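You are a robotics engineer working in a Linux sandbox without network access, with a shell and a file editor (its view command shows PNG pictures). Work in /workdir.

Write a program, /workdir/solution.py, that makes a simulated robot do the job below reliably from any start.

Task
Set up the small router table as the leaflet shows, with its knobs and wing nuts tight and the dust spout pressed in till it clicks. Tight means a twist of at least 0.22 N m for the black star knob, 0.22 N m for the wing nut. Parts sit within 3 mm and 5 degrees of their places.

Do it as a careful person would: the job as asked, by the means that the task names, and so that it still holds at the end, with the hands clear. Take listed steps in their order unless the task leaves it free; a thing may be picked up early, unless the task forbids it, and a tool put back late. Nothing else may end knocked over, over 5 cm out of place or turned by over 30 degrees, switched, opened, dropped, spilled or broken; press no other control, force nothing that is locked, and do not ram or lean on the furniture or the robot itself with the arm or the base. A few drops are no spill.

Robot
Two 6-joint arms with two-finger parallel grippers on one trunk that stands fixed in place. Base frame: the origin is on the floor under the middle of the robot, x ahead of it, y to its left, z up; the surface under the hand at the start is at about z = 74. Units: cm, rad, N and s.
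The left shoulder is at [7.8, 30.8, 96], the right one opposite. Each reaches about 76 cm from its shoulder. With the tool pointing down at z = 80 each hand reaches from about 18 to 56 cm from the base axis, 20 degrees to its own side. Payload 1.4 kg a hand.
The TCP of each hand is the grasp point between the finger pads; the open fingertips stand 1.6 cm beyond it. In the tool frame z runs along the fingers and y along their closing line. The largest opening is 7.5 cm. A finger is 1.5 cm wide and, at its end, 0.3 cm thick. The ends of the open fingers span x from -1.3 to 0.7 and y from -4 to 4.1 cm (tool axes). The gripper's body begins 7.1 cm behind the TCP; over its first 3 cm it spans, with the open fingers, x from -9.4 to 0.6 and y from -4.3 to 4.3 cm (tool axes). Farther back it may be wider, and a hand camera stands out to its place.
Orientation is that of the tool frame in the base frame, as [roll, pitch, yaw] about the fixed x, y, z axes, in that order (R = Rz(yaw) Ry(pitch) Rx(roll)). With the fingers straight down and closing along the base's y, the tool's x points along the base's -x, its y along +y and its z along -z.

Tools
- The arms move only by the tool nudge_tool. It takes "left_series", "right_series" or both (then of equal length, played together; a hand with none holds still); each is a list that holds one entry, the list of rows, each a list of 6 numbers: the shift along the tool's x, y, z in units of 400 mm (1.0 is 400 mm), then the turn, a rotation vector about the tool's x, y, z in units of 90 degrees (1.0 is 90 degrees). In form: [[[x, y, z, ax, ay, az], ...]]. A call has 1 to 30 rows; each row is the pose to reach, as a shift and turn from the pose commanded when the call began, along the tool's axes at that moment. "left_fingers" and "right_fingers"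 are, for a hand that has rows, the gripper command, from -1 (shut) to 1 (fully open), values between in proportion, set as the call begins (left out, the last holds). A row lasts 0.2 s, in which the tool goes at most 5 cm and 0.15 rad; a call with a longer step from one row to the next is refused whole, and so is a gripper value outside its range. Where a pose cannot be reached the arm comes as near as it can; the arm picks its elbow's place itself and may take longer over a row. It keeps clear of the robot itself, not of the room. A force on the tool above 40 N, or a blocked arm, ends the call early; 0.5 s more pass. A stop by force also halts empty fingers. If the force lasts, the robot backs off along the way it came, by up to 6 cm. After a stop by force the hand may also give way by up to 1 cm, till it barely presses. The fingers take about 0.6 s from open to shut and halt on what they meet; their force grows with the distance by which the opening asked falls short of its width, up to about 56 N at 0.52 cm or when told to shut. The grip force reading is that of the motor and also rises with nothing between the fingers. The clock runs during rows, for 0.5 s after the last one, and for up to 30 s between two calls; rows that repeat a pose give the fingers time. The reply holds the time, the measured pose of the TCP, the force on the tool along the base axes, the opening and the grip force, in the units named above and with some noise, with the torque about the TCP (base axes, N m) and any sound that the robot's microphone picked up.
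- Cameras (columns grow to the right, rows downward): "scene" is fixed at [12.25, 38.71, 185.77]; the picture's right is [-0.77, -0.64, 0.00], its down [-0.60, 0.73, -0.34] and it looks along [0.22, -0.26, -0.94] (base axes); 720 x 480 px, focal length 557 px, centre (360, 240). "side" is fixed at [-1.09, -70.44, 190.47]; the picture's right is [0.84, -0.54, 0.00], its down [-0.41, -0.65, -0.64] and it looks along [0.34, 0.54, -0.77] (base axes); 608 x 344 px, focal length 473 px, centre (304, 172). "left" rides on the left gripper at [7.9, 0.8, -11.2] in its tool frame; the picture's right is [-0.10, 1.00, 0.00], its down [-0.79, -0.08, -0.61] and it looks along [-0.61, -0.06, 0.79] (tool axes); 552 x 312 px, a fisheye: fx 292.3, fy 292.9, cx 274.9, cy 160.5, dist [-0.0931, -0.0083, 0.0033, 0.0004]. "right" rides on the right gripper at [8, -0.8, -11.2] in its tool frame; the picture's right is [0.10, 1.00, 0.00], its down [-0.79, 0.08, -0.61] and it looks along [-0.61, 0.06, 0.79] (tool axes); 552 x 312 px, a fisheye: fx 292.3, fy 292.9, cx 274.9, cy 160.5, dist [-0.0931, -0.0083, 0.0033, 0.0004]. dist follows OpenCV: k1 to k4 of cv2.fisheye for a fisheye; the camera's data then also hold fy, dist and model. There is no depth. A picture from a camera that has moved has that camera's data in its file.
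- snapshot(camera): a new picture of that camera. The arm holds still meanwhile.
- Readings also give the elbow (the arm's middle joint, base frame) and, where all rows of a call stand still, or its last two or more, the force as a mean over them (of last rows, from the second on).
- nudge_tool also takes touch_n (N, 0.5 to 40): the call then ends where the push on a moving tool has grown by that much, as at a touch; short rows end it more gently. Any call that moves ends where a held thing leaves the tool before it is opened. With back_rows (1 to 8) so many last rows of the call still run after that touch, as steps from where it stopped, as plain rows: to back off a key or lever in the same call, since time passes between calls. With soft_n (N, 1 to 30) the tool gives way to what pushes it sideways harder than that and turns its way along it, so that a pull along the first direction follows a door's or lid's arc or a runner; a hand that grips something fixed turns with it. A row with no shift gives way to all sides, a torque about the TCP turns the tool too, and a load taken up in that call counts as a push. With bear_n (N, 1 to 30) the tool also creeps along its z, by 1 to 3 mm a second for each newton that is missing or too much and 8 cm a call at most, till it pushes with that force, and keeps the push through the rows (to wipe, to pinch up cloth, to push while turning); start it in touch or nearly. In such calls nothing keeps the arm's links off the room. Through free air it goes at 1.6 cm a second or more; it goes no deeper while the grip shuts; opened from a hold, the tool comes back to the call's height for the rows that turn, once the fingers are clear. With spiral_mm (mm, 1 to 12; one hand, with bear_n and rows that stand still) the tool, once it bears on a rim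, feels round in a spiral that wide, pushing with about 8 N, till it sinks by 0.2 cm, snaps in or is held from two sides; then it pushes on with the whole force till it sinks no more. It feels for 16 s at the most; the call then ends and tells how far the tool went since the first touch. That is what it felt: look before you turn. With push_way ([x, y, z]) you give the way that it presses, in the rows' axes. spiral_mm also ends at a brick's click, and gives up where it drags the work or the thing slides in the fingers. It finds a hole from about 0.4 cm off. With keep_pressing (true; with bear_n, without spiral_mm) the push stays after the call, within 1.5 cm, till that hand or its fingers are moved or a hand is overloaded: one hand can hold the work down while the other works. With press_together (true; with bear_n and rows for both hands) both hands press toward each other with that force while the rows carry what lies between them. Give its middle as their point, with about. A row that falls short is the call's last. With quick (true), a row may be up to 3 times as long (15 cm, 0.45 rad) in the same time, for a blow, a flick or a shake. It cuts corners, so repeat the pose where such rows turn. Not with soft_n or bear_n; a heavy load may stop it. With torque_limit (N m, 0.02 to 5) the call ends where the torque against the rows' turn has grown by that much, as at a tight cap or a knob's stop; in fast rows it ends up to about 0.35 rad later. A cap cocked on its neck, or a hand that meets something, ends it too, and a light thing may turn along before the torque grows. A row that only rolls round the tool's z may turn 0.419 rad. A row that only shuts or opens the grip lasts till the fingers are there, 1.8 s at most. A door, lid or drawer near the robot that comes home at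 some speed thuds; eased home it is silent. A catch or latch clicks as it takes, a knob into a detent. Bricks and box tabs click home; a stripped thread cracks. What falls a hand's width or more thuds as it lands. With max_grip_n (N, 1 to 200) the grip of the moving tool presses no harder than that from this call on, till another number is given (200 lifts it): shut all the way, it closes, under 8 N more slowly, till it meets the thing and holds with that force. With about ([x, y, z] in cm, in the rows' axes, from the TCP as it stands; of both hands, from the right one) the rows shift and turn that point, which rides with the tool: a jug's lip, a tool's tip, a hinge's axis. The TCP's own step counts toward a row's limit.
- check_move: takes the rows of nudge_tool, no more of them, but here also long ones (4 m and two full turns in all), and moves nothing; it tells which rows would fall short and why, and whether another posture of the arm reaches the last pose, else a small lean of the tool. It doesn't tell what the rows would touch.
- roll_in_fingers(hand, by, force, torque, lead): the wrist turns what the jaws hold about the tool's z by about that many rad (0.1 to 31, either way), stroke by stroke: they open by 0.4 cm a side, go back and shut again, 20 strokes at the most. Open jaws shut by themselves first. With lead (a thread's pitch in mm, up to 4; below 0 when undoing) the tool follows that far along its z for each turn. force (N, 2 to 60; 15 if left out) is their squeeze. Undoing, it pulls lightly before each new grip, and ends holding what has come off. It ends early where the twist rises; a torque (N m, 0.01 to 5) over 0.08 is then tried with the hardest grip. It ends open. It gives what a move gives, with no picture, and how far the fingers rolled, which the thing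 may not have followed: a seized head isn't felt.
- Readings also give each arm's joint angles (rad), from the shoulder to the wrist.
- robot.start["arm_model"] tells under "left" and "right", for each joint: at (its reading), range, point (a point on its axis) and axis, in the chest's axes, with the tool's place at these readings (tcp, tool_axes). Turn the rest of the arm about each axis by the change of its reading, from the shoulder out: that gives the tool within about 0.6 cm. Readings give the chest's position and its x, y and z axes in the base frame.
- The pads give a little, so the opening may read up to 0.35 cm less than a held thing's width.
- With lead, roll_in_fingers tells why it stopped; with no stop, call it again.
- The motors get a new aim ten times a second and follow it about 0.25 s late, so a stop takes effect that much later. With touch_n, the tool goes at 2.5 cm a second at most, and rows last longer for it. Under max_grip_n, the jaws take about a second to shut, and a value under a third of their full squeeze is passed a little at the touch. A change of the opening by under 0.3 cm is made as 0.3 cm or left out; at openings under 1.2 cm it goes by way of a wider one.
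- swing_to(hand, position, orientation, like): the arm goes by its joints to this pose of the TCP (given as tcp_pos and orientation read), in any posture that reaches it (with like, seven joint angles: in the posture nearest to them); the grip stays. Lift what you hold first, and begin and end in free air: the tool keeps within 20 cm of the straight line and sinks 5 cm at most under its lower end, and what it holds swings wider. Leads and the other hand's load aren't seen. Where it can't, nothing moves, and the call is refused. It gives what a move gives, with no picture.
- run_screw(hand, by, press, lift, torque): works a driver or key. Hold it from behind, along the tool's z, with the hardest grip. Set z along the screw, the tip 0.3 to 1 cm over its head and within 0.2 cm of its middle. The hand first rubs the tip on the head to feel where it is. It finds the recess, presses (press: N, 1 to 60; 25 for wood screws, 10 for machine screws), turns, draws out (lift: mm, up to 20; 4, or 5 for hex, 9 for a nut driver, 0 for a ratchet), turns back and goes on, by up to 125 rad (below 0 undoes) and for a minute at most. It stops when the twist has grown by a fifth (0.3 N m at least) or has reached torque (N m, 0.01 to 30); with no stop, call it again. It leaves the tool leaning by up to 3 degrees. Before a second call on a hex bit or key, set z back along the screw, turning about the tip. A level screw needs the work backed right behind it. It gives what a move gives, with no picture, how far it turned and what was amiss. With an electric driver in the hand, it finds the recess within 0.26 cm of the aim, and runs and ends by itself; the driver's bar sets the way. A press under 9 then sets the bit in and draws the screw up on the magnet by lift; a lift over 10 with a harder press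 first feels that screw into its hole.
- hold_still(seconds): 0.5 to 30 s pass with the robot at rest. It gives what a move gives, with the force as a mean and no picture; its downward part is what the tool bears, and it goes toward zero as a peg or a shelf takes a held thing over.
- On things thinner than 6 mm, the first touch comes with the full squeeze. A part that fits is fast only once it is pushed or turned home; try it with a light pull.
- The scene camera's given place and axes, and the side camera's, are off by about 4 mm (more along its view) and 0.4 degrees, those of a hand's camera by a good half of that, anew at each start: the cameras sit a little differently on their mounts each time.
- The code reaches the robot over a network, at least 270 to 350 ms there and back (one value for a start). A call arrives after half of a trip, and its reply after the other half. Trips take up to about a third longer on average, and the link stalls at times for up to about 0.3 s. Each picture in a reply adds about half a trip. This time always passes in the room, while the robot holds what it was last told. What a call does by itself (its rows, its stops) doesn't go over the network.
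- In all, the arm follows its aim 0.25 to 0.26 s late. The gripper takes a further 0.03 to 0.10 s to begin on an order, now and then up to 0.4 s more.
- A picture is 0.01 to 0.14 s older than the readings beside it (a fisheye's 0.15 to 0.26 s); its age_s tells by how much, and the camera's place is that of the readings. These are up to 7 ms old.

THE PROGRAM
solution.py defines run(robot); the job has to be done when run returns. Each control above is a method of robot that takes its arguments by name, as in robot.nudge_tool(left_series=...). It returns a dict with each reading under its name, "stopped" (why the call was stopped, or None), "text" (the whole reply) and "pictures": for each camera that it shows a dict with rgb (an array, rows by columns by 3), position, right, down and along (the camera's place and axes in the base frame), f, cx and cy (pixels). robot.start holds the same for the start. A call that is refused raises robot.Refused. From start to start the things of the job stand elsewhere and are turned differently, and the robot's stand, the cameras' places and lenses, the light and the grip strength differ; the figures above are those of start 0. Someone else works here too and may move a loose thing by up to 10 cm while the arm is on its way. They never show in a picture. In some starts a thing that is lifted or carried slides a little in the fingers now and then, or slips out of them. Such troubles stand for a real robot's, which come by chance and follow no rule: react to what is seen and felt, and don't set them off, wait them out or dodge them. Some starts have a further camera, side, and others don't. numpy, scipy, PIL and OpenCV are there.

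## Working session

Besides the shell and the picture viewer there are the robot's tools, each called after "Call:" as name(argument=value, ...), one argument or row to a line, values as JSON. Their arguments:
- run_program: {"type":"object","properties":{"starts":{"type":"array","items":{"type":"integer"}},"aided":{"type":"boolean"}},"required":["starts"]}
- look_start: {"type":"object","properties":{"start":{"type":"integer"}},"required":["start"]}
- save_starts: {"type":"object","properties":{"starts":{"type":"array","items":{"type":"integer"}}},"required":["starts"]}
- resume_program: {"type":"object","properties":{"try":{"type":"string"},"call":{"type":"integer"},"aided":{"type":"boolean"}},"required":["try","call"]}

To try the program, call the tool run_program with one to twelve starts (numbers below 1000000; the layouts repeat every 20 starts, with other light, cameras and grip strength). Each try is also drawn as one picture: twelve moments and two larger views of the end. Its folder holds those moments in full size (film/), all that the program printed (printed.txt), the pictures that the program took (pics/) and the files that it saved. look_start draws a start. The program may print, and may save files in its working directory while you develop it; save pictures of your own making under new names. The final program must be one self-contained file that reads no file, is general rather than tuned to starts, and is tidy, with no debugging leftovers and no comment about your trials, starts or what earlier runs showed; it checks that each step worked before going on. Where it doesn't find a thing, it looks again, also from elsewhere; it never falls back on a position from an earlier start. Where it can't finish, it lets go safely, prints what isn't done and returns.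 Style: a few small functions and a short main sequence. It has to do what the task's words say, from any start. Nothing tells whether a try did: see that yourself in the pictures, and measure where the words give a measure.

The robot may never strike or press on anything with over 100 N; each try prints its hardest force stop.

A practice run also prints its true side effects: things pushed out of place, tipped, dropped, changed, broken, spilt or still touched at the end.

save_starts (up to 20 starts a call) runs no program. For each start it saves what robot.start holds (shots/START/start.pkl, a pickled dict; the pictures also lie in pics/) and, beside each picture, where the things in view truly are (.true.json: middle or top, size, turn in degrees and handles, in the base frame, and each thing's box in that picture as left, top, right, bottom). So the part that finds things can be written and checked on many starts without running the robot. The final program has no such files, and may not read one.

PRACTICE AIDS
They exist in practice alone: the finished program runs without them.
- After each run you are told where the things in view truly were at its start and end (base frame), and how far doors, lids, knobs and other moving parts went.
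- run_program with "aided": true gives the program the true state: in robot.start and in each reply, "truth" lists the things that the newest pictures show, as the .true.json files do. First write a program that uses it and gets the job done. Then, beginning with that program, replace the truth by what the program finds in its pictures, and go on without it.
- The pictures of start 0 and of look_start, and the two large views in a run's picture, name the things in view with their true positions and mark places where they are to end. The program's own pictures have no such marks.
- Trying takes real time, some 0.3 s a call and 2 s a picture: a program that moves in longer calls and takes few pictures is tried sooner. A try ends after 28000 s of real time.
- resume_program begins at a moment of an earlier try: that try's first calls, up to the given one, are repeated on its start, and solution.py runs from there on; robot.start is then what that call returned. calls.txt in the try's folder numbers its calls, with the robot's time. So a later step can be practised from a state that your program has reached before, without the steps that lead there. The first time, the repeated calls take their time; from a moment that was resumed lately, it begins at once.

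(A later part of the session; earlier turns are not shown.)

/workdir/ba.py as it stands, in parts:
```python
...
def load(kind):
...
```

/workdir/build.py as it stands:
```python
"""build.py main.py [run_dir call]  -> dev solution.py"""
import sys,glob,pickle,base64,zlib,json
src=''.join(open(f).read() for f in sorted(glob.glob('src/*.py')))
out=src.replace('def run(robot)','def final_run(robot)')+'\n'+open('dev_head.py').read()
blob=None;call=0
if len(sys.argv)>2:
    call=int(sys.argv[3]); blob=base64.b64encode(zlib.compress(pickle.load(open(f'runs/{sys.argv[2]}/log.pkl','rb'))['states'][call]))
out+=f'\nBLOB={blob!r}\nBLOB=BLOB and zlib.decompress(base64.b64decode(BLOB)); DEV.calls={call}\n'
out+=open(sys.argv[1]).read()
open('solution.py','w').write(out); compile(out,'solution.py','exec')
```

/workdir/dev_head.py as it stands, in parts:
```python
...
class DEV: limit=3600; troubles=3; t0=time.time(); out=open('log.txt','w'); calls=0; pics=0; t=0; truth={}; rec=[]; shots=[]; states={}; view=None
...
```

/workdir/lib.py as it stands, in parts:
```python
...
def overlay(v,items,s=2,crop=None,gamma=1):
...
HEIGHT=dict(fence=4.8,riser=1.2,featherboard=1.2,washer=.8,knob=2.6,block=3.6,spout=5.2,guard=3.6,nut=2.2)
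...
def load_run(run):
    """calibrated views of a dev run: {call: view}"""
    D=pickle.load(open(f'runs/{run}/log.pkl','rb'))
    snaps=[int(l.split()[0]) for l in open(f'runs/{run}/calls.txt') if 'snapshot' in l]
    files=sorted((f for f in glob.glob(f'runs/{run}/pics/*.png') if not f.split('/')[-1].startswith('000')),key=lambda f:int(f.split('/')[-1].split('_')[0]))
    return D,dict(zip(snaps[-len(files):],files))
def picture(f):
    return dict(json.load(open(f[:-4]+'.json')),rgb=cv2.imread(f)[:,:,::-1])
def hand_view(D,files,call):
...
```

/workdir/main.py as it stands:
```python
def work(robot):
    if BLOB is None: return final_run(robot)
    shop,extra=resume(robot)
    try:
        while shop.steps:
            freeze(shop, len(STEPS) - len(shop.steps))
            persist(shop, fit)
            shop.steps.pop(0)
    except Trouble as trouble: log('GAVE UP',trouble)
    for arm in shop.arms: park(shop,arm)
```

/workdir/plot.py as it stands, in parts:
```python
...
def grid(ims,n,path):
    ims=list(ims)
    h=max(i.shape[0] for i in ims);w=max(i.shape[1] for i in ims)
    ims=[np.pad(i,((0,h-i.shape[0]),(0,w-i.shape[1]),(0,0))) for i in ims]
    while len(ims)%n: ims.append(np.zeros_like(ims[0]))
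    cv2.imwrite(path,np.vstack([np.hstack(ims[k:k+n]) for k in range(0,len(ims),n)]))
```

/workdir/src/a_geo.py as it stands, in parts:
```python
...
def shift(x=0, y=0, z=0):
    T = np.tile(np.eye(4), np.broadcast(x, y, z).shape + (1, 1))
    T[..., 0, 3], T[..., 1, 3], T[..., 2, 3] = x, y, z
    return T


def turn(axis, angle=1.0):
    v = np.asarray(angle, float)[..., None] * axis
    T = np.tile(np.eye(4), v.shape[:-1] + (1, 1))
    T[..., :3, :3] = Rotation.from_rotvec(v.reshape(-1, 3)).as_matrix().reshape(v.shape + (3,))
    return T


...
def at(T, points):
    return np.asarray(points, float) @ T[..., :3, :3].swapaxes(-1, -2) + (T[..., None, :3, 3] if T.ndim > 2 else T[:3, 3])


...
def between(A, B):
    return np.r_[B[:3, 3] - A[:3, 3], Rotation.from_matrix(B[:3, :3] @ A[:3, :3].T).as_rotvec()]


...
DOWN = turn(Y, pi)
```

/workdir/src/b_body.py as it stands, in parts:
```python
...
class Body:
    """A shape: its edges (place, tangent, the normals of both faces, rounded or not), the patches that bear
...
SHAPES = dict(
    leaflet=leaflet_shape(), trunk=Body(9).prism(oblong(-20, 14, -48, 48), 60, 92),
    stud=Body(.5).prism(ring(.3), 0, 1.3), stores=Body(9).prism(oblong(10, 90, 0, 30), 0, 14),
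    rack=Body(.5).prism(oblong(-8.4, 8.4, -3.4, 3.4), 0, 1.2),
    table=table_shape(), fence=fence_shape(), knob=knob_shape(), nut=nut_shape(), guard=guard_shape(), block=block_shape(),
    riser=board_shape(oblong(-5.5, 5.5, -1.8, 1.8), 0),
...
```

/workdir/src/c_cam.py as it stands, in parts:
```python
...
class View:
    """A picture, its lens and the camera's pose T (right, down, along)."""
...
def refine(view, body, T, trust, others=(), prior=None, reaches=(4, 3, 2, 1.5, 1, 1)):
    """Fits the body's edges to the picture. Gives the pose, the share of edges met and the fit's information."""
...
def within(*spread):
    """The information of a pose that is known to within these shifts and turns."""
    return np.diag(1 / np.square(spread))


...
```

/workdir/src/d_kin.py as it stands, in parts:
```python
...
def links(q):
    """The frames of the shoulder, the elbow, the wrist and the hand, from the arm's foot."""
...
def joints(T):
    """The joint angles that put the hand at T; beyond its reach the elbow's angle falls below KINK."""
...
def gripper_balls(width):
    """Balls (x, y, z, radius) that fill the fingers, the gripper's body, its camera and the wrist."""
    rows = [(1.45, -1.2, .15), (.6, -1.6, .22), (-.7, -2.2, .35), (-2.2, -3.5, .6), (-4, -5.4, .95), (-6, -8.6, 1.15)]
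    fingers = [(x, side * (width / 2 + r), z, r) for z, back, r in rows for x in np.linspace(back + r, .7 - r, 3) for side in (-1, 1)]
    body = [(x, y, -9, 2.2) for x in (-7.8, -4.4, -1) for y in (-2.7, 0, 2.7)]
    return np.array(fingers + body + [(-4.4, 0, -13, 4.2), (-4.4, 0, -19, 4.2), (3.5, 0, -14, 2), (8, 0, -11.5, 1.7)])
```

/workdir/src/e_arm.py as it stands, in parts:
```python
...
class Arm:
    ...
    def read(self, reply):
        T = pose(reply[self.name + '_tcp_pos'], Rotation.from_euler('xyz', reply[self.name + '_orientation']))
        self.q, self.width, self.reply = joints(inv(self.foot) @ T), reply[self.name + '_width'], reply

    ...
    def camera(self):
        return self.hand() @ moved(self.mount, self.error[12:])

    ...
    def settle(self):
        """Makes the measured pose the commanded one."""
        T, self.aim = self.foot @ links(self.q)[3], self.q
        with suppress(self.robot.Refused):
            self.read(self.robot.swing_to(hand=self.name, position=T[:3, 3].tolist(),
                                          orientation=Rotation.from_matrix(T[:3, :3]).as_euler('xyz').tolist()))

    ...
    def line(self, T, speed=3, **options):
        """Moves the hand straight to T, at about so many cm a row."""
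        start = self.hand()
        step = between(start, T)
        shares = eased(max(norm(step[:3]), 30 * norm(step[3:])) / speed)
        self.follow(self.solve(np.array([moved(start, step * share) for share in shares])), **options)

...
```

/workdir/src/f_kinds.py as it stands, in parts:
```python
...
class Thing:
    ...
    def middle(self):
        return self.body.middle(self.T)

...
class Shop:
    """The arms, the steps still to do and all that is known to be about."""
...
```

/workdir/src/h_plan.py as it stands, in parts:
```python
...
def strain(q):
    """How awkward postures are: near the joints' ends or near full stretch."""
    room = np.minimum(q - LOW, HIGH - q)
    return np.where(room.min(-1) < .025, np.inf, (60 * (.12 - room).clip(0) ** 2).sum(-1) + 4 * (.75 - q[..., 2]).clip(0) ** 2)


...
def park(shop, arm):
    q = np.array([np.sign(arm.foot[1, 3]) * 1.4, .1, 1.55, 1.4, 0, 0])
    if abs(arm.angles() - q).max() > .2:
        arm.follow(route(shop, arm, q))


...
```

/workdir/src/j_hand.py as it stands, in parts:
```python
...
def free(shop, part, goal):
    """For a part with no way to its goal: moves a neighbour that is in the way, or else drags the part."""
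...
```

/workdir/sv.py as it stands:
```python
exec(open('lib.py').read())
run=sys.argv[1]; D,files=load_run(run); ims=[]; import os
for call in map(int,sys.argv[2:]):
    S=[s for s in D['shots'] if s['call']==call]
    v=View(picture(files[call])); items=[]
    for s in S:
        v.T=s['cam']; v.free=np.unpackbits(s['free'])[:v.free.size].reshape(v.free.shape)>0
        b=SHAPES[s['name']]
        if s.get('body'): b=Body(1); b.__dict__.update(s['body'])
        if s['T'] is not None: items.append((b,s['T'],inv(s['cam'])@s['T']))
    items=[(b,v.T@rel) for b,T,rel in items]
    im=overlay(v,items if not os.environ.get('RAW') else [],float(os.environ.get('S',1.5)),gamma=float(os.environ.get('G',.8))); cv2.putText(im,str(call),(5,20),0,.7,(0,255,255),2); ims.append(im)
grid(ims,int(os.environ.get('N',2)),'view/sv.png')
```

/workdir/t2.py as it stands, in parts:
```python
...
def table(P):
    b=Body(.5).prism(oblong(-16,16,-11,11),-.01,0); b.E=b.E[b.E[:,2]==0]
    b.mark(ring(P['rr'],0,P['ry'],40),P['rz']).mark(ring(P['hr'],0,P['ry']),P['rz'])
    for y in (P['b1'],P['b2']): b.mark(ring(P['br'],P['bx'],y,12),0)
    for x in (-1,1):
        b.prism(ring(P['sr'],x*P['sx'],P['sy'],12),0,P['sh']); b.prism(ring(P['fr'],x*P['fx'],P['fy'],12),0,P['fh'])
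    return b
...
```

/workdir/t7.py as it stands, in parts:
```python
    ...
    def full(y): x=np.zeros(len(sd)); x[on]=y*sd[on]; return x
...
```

View /workdir/view/sv.png

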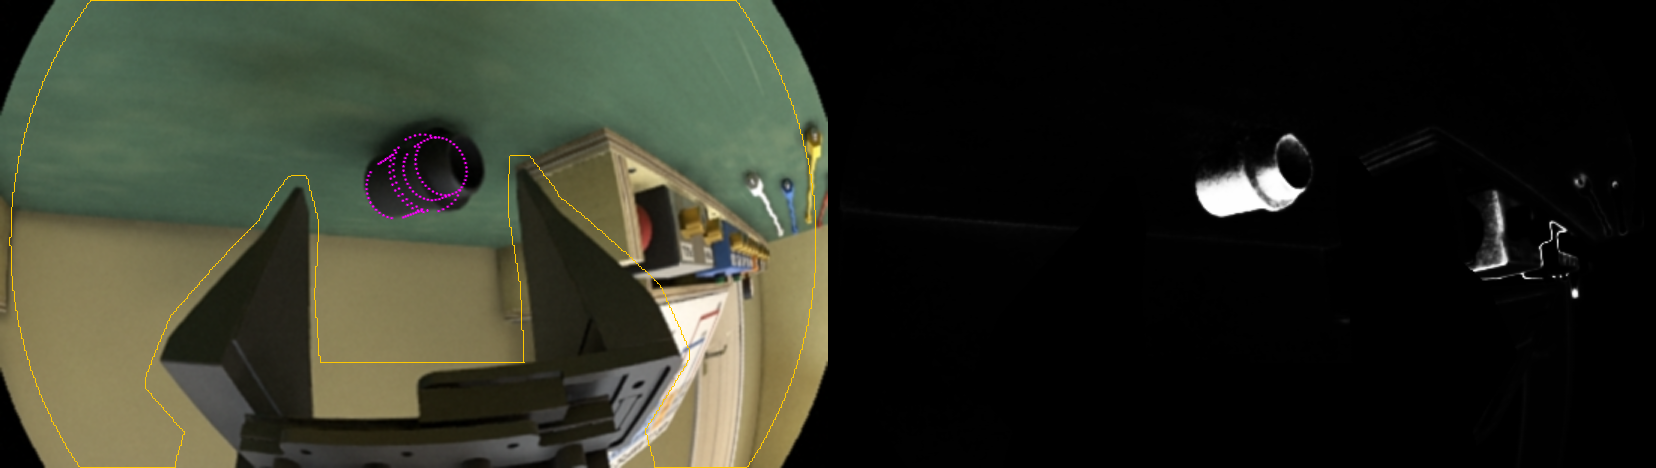

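```bash
cd /workdir && cat > t22.py <<'E'
exec(open('lib.py').read())
run=sys.argv[1]; D,files=load_run(run)
for c0,cs in ((123,(127,130,133)),(143,(147,150)),(244,(248,)),(386,(390,)),(81,(85,)),(51,(55,))):
    st=[s for s in D['shots'] if s['call']==c0 and s['tag']=='table'][-1]; sh=[s for s in D['shots'] if s['call']==c0 and s['tag']=='held'][-1]
    tb=Body(1); tb.__dict__.update(st['body']); pb=SHAPES[sh['name']]
    v0=hand_view(D,files,c0); h0=v0.arm.camera()
    cam0=sh['cam']; table=cam0@inv(st['cam'])@st['T']; rel=inv(cam0)@sh['T']
    t=min(sh['truth'][sh['name']],key=lambda t:norm(t['centre']-sh['T'][:3,3]))
    print(sh['name'],c0,'true z',t['centre'][2],'est',at(sh['T'],[0,0,HEIGHT[sh['name']]/2])[2].round(2),'table z',table[2,3].round(2))
    for c in cs:
        v=hand_view(D,files,c); v.T=cam0@inv(h0)@v.arm.camera()
        seen,share,_=refine(v,tb,table,within(1,1,1,.05,.05,.05),[(pb,v.T@rel)])
        camtrue=table@inv(seen)@v.T
        p,sh2,_=refine(v,pb,v.T@rel,within(.25,.25,.2,.02,.02,.02))
        print('  ',c,'true-read at part',between(v.T@rel,camtrue@rel)*[10,10,10,1e3,1e3,1e3],round(share,2),'slid',between(v.T@rel,p)*[10,10,10,57,57,57],round(sh2,2))
E
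python3 t22.py 023_start1; S=5 RAW= python3 - <<'E'
import sys; sys.argv=['','023_start1']
exec(open('/workdir/lib.py').read())
D,files=load_run('023_start1'); ims=[]
for call in (113,117,141,234,238,386):
    s=[s for s in D['shots'] if s['call']==call and s['name']!='table'][-1]; v=View(picture(files[call])); v.T=s['cam']; v.free=np.unpackbits(s['free'])[:v.free.size].reshape(v.free.shape)>0
    ims.append(overlay(v,[(SHAPES[s['name']],s['T'])],5,(SHAPES[s['name']].middle(s['T']),55),.6))
grid(ims,3,'view/sv.png')
E
```

```text
washer 123 true z 85.9 est 85.68 table z 82.15
   127 true-read at part [-0.32  1.22 -0.23 -0.12  2.25  6.23] 0.82 slid [ 0.11 -0.39 -0.26  0.26  0.09 -0.  ] 0.69
   130 true-read at part [-0.48  1.14 -0.34 -0.53  3.1   4.04] 0.81 slid [ 0.11 -0.17 -0.08  0.18  0.08 -0.  ] 0.62
   133 true-read at part [-0.34  1.05 -0.33 -0.33  2.13  5.67] 0.82 slid [ 0.08 -0.21 -0.12  0.21  0.06 -0.  ] 0.64
washer 143 true z 85.6 est 85.39 table z 82.2
   147 true-read at part [-0.02  1.15  0.75  1.17 -0.27  3.47] 0.81 slid [-0.03 -0.19 -0.13  0.14  0.02  0.  ] 0.56
   150 true-read at part [ 0.03 -0.01  0.35 -0.71 -1.55  0.82] 0.81 slid [-0.02 -0.38 -0.27  0.25  0.07  0.  ] 0.72
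knob 244 true z 86.3 est 86.7 table z 82.24
   248 true-read at part [ 0.92 -0.8   1.16 -5.1  -4.12 -1.39] 0.87 slid [-0.28  0.05  0.28 -0.05 -0.02 -0.03] 0.44
knob 386 true z 86.4 est 86.71 table z 82.22
   390 true-read at part [ 0.1   0.34  0.21  1.96 -3.28  0.74] 0.88 slid [-0.02  0.48 -0.62 -0.31 -0.15 -0.2 ] 0.58
washer 81 true z 85.8 est 85.62 table z 82.19
   85 true-read at part [ 0.93  0.09 -0.38  2.04 -2.76  1.73] 0.81 slid [ 0.37  0.4   0.18 -0.06 -0.08 -0.  ] 0.49
fence 51 true z 87.7 est 87.66 table z 82.19
   55 true-read at part [ 0.36 -0.04 -0.91  0.07  4.68 -0.06] 0.91 slid [-0.05  0.02  0.02 -0.01  0.01 -0.01] 0.9
```

View /workdir/view/sv.png

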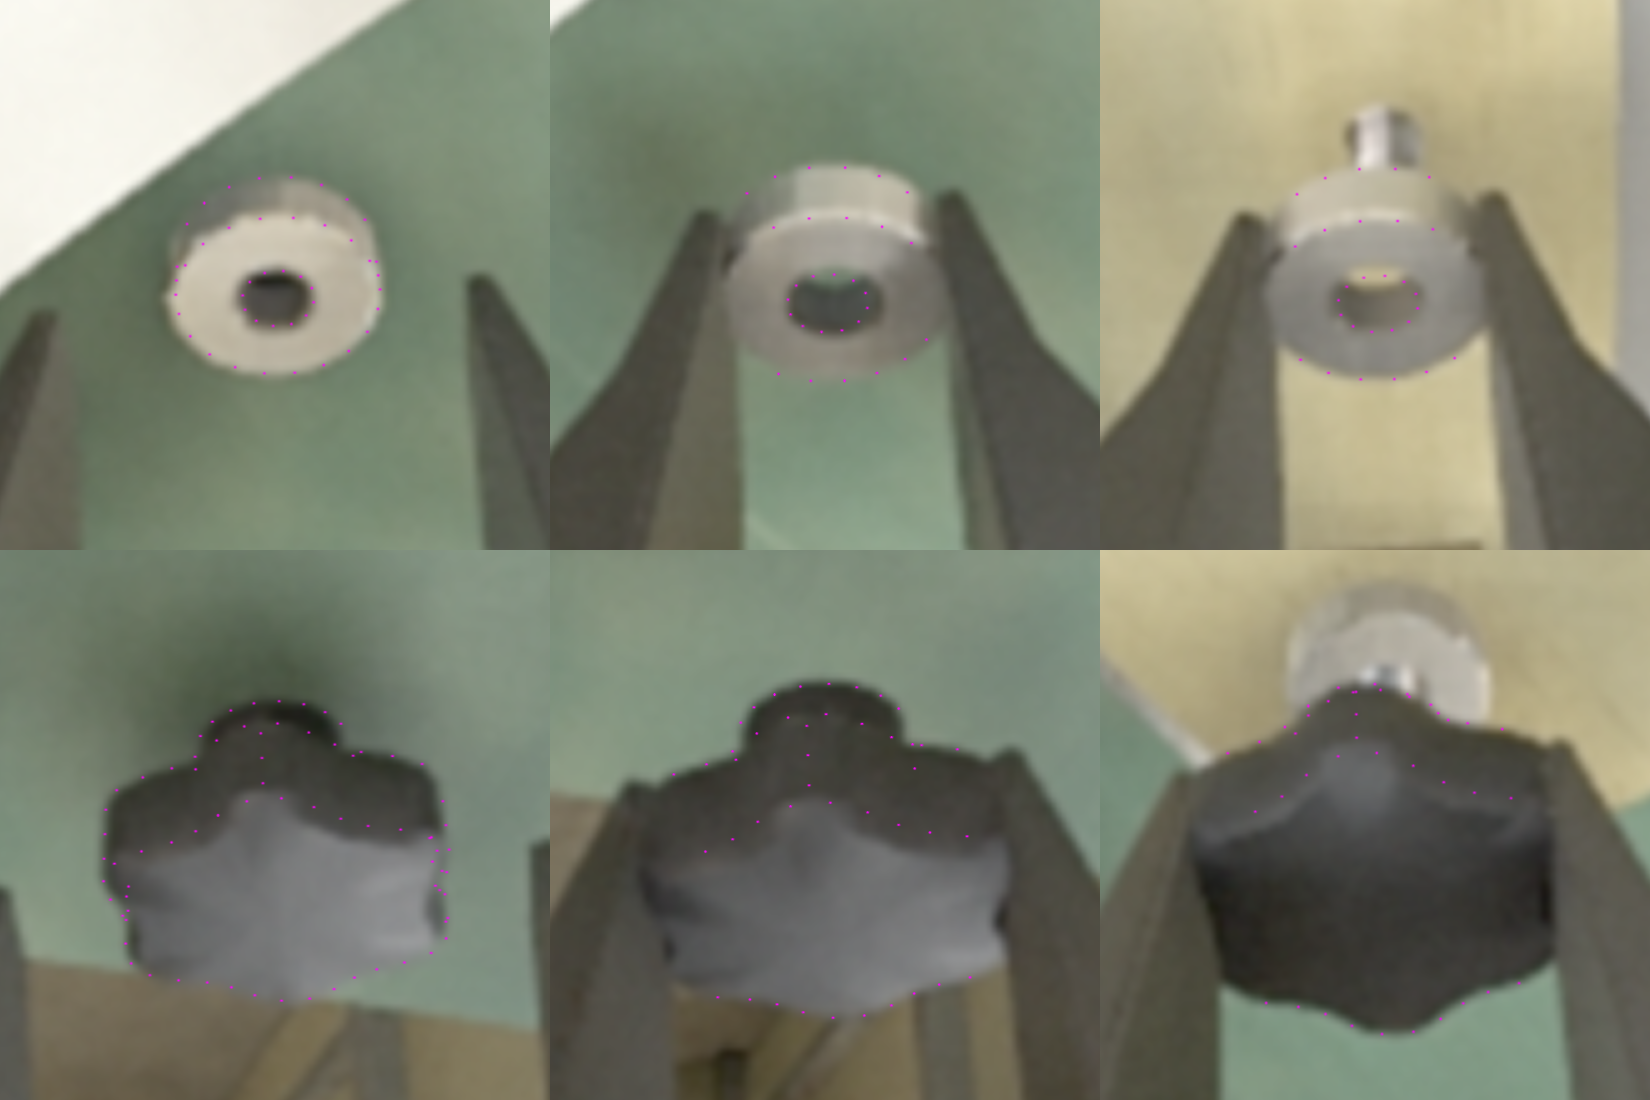

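```bash
cd /workdir
cat > e3.py <<'E'
def work(robot):
    shop=Shop(robot); rng=np.random.default_rng(1); out=[]
    for arm,n in zip(shop.arms,(500,150)):
        arm.settle(); park(shop,arm); k=0
        while k<n:
            b=rng.uniform(-1.7,1.7); r=rng.uniform(12,36); p=arm.foot[:3,3]*[1,1,0]+[r*np.cos(b),r*np.sin(b),rng.uniform(75,92) if k%4 else rng.uniform(90,110)]
            T=shift(*p)@turn(Z,b+rng.normal(0,.3))@turn(Y,-rng.uniform(-.5,.9))@DOWN@turn(Z,rng.uniform(-1.9,1.9)); q=joints(inv(arm.foot)@T)
            if np.isinf(strain(q)) or p[0]<14: continue
            k+=1; row=(between(np.eye(4),inv(links(arm.aim)[3])@links(q)[3])/np.repeat([40,pi/2],3)).tolist()
            try: r=robot.check_move(**{arm.name+'_series':[[row]]}); out.append((arm.name,arm.foot,q,r['text']))
            except Exception as e: out.append((arm.name,arm.foot,q,'REF '+str(e)))
    pickle.dump(out,open('cm.pkl','wb'))
E
python3 build.py e3.py
```

```text
(no output)
```

Call:
run_program(
  starts=[18],
  aided=true,
)

```text
start 18: the program ran to its end; ended at 240 s after 655 calls; force stops 0; side effects: none; picture: runs/024_start18/film.png
truly, at the start (base frame, cm): small router table middle [39.0, 23.4, 79.6], turned -88.0 degrees; router fence middle [38.1, 46.6, 76.4], turned 3.0 degrees; orange bit guard middle [53.5, -5.8, 76.1], turned -158.0 degrees; red stop block middle [61.8, -15.3, 75.8], turned 21.0 degrees; wooden riser middle [35.5, 66.8, 74.6], turned 112.0 degrees; yellow featherboard middle [49.7, 69.8, 74.6], turned -92.0 degrees; thick white washer middle [23.1, 20.7, 74.4], turned 99.0 degrees; thick white washer middle [37.1, -12.8, 74.4], turned -142.0 degrees; black dust spout middle [50.4, 57.8, 75.9], turned 76.0 degrees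; black star knob middle [25.2, 1.6, 75.3], turned -88.0 degrees; wing nut middle [24.6, -24.2, 74.7], turned -160.0 degrees; black star knob middle [28.6, -6.1, 75.3], turned -175.0 degrees; wing nut middle [37.3, -0.8, 74.7], turned 80.0 degrees; router table leaflet middle [64.3, 22.0, 96.3], turned -90.0 degrees
truly, at the end (base frame, cm): small router table middle [39.0, 23.4, 79.6], turned -88.0 degrees; router fence middle [38.1, 46.6, 76.4], turned 3.0 degrees; orange bit guard middle [53.5, -5.8, 76.1], turned -158.0 degrees; red stop block middle [61.8, -15.3, 75.8], turned 21.0 degrees; wooden riser middle [35.5, 66.8, 74.6], turned 112.0 degrees; yellow featherboard middle [49.7, 69.8, 74.6], turned -92.0 degrees; thick white washer middle [23.1, 20.7, 74.4], turned 99.0 degrees; thick white washer middle [37.1, -12.8, 74.4], turned -142.0 degrees; black dust spout middle [50.4, 57.8, 75.9], turned 76.0 degrees; black star knob middle [25.2, 1.6, 75.3], turned -88.0 degrees; wing nut middle [24.6, -24.2, 74.7], turned -160.0 degrees; black star knob middle [28.6, -6.1, 75.3], turned -175.0 degrees; wing nut middle [37.3, -0.8, 74.7], turned 80.0 degrees; green hose plug middle [25.5, 89.4, 74.7], turned 90.0 degrees
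```

```bash
cd /workdir && cat > t23.py <<'E'
exec(open('lib.py').read())
import re
O=pickle.load(open('runs/024_start18/cm.pkl','rb')); print(O[0][1][:3,3])
print(Counter(re.sub(r'[-\d.]+','#',o[3])[:230] for o in O).most_common(8))
bad=np.array(['body' in o[3] or 'itself' in o[3] for o in O]); q=np.array([o[2] for o in O]); foot=np.array([o[1] for o in O])
H=foot@links(q)[3]; balls=gripper_balls(7.5); P=at(H,balls[:,:3])
cam=P[:,-1]; print(bad.mean())
for i in np.argsort(cam[:,0])[:260:3]: print(int(bad[i]),O[i][0][0],cam[i].round(),H[i,:3,3].round(),q[i].round(1),end=' | ' if i%2 else '\n') if 0 else None
from plot import panel
im=np.full((900,1500,3),255,'u1')
for i in range(len(O)):
    k=P[i,:,0].argmin(); p=P[i,k]-[balls[k,3],0,0]; c=(0,0,255) if bad[i] else (0,150,0); y=abs(p[1])*np.sign(p[1]*foot[i,1,3])
    cv2.circle(im,(int(100+y*8),int(60+p[0]*20)),3,c,-1); cv2.circle(im,(int(850+(p[2]-70)*11),int(60+p[0]*20)),3,c,-1)
for x in range(0,40,5): cv2.line(im,(0,60+x*20),(1500,60+x*20),(200,200,200)); cv2.putText(im,str(x),(0,60+x*20),0,.5,(0,0,0))
for y in range(0,70,10): cv2.putText(im,f'y{y}',(100+y*8,20),0,.5,(0,0,0)); cv2.putText(im,f'z{y+70}',(850+y*11,20),0,.5,(0,0,0))
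cv2.imwrite('view/sv.png',im)
E
python3 t23.py
```

```text
[ 6.   29.99 96.01]
[('every row is in reach', 412), ("left hand would fall short: row # (row #: the arm would meet the robot's body; short by # cm and # rad; no clear posture reaches the last pose from here; it does with the tool turned by [#, #, #] rad about the base axes)", 48), ("left hand would fall short: row # (row #: the arm would meet the robot's body; short by # cm and # rad; another posture of the arm reaches the last pose)", 48), ("left hand would fall short: row # (row #: the arm would meet the robot's body; short by # cm and # rad; no clear posture reaches the last pose from here)", 43), ('left hand would fall short: row # (row #: joint # at its end (# is at the shoulder); short by # cm and # rad; another posture of the arm reaches the last pose)', 21), ("right hand would fall short: row # (row #: the arm would meet the robot's body; short by # cm and # rad; another posture of the arm reaches the last pose)", 21), ("right hand would fall short: row # (row #: the arm would meet the robot's body; short by # cm and # rad; no clear posture reaches the last pose from here; it does with the tool turned by [#, #, #] rad about the base axes)", 15), ("right hand would fall short: row # (row #: the arm would meet the robot's body; short by # cm and # rad; no clear posture reaches the last pose from here)", 15)]
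0.2923076923076923
```

View /workdir/view/sv.png

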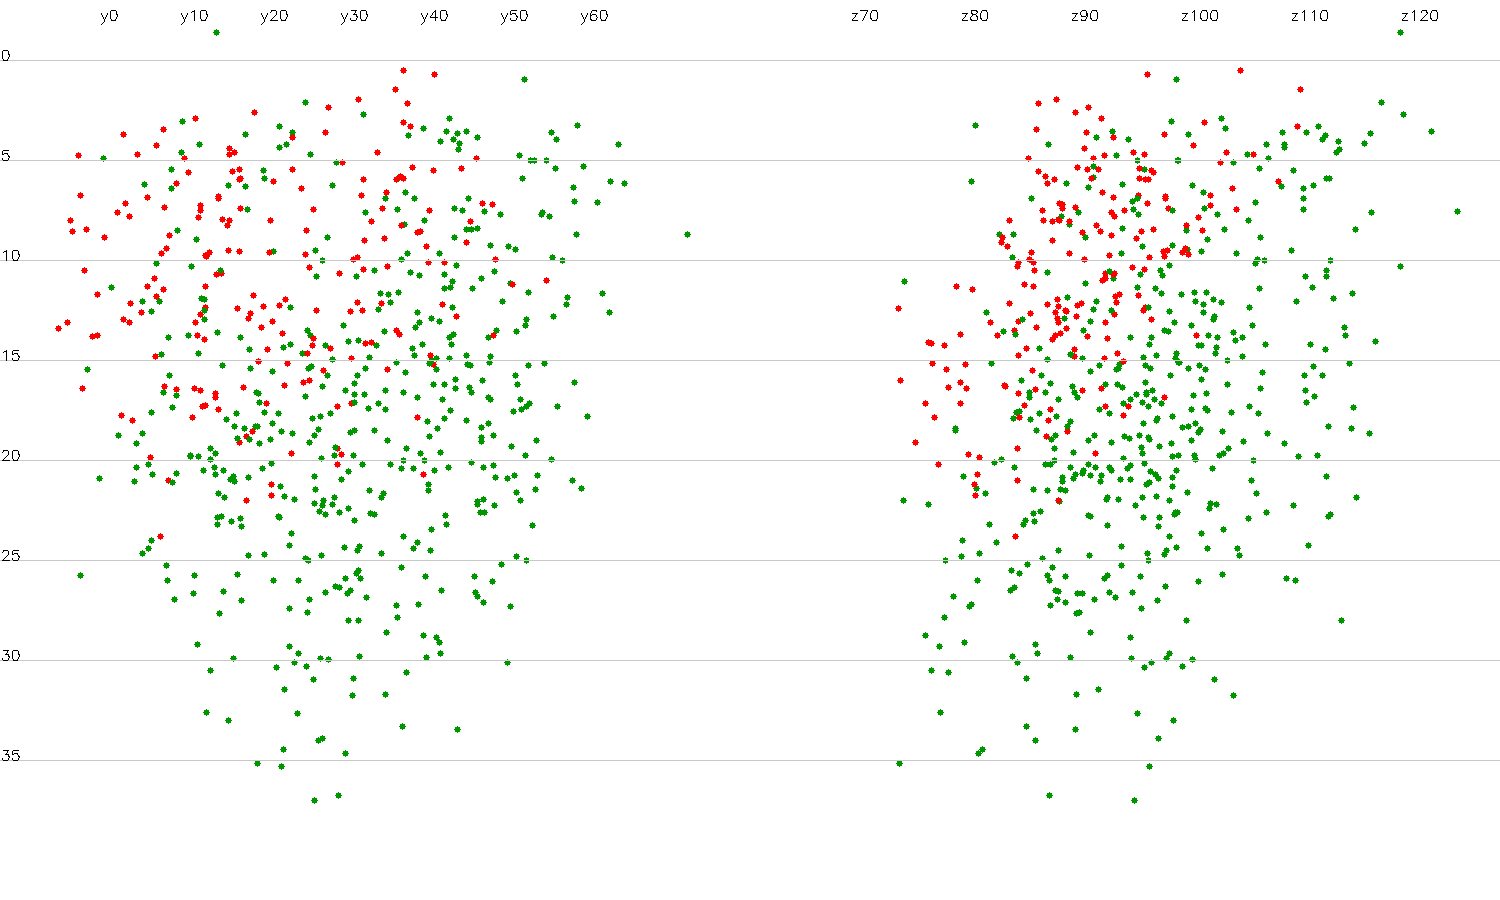

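```bash
cd /workdir && cat > t23.py <<'E'
exec(open('lib.py').read())
O=pickle.load(open('runs/024_start18/cm.pkl','rb'))
bad=np.array(['body' in o[3] and 'no clear' in o[3] for o in O]); ok=np.array(['every row' in o[3] for o in O]); q=np.array([o[2] for o in O]); foot=np.array([o[1] for o in O])
H=foot@links(q)[3]; balls=gripper_balls(7.5); P=at(H,balls[:,:3]); R=balls[:,3]
def gap(boxes):
    g=np.full(len(O),99.)
    for x,y0,y1,z0,z1 in boxes:
        d=np.stack([P[...,0]-x,abs(P[...,1])-y1,y0-abs(P[...,1]),P[...,2]-z1,z0-P[...,2]],-1)
        g=np.minimum(g,(d.max(-1)-R).min(1))
    return g
g=gap([(14,-1,48,60,92)]); print('now: bad missed',(g[bad]>0).sum(),'of',bad.sum(),'ok refused',(g[ok]<0).sum(),'of',ok.sum())
for i in np.flatnonzero(bad&(g>0)): print(round(g[i],1),P[i,-1].round(),H[i,:3,3].round(),q[i])
from scipy.optimize import differential_evolution as de
f=lambda p:(lambda g:3*(1/(1+np.exp(-3*g[bad].clip(-9,9)))).sum()+(1/(1+np.exp(3*g[ok].clip(-9,9)))).sum())(gap([(p[0],-1,p[1],p[2],p[3]),(p[4],30-p[5],30+p[5],70,p[6])]))
r=de(f,[(5,25),(30,60),(50,85),(75,100),(5,22),(2,15),(85,110)],maxiter=40,popsize=10,seed=0); p=r.x; print(p,r.fun)
g=gap([(p[0],-1,p[1],p[2],p[3]),(p[4],30-p[5],30+p[5],70,p[6])]); print(np.sort(g[bad])[-12:],np.sort(g[ok])[:25])
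E
python3 t23.py
```

```text
now: bad missed 29 of 121 ok refused 22 of 412
0.4 [15. 34. 94.] [19. 40. 82.] [ 0.7   0.12  2.44  0.71 -0.01 -0.22]
0.3 [16. 27. 79.] [28. 21. 75.] [ 0.05  0.45  2.91 -0.81  0.67 -0.07]
2.3 [20. 31. 97.] [20. 25. 84.] [-0.44  0.16  2.32  0.97  0.08  0.58]
2.5 [27. 23. 92.] [26. 13. 81.] [-0.85  0.06  2.51  0.34 -0.    1.12]
1.2 [12. 31. 99.] [17. 44. 97.] [ 1.45 -1.08  2.64  0.8   0.5  -0.31]
1.5 [19. 44. 91.] [19. 38. 79.] [ 0.19  0.36  2.42  0.75 -0.09  1.08]
0.5 [12. 32. 97.] [20. 24. 90.] [-0.4  -0.71  2.61  0.85  0.14  0.41]
0.3 [14. 13. 94.] [19. 20. 83.] [-0.5   0.03  2.47  0.85 -0.09 -1.25]
1.9 [18. 35. 87.] [20. 28. 75.] [-0.24  0.33  2.59  0.41  0.09  0.71]
2.2 [18.  5. 90.] [21.  1. 77.] [-1.11  0.83  1.58  0.95 -0.05 -0.04]
0.2 [18. 24. 89.] [18. 31. 77.] [ 0.2   0.42  2.46  0.68 -0.11 -0.75]
2.5 [18. 13. 91.] [22.  7. 79.] [-0.96  0.56  1.96  0.74 -0.02 -0.01]
1.6 [29. 19. 91.] [28.  9. 81.] [-0.96  0.09  2.64 -0.05 -0.1   1.3 ]
3.0 [12. 33. 97.] [23. 30. 89.] [ 0.12 -0.5   2.56  0.76  0.19  0.26]
1.5 [12. 13. 99.] [18. 17. 86.] [-0.62 -0.04  2.37  0.94  0.03 -0.95]
5.7 [23. 15. 90.] [25.  9. 78.] [-0.9   0.58  1.96  0.7  -0.    0.31]
3.8 [ 33.   9. 101.] [27.  6. 89.] [-1.02  0.49  1.64  1.27 -0.08  1.3 ]
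1.2 [20. 30. 91.] [19. 25. 78.] [-0.49  0.38  2.42  0.68  0.05  0.61]
1.5 [17. 28. 87.] [27. 30. 77.] [ 0.03  0.16  2.62  0.17 -0.05 -0.21]
0.3 [ 9.  6. 94.] [17.  1. 84.] [-1.06  0.19  2.23  0.48  0.07 -0.82]
1.1 [12. 31. 99.] [19. 43. 95.] [ 1.28 -0.95  2.63  0.77  0.46 -0.3 ]
0.0 [16. 29. 86.] [22. 38. 77.] [ 0.66 -0.11  2.93 -0.05  0.08 -0.58]
0.1 [ 18. -45.  87.] [ 18. -35.  77.] [-0.28  0.23  2.59  0.64 -0.16 -1.44]
0.1 [  7. -45.  96.] [ 16. -46.  85.] [-0.85 -0.16  2.5   0.71  0.03 -0.81]
0.6 [  9. -15.  99.] [ 18. -13.  89.] [ 0.55 -0.52  2.7   0.54 -0.3   1.02]
0.2 [ 21. -35. 106.] [ 14. -43.  96.] [-1.2  -1.06  2.56  1.16  0.07  1.69]
0.8 [ 23. -26.  89.] [ 20. -34.  78.] [-0.46  0.1   2.63  0.55  0.1   1.19]
0.4 [ 6. -5. 97.] [17. -1. 88.] [ 1.07 -0.16  2.5   0.24 -0.03  1.22]
2.1 [ 18. -34.  93.] [ 20. -27.  81.] [ 0.28  0.16  2.49  0.72 -0.08 -0.64]
[17.26 44.02 78.2  86.53 13.1   3.81 98.7 ] 38.47852915926666
[-0.78 -0.76 -0.76 -0.58 -0.45  0.37  0.77  2.44  2.79  3.05  3.53  4.52] [-1.7  -1.55 -1.22 -1.02 -0.62 -0.6  -0.46 -0.43 -0.32  0.02  0.05  0.08  0.28  0.29  0.29  0.32  0.36  0.41  0.43  0.45  0.45  0.5   0.51  0.57  0.65]
```

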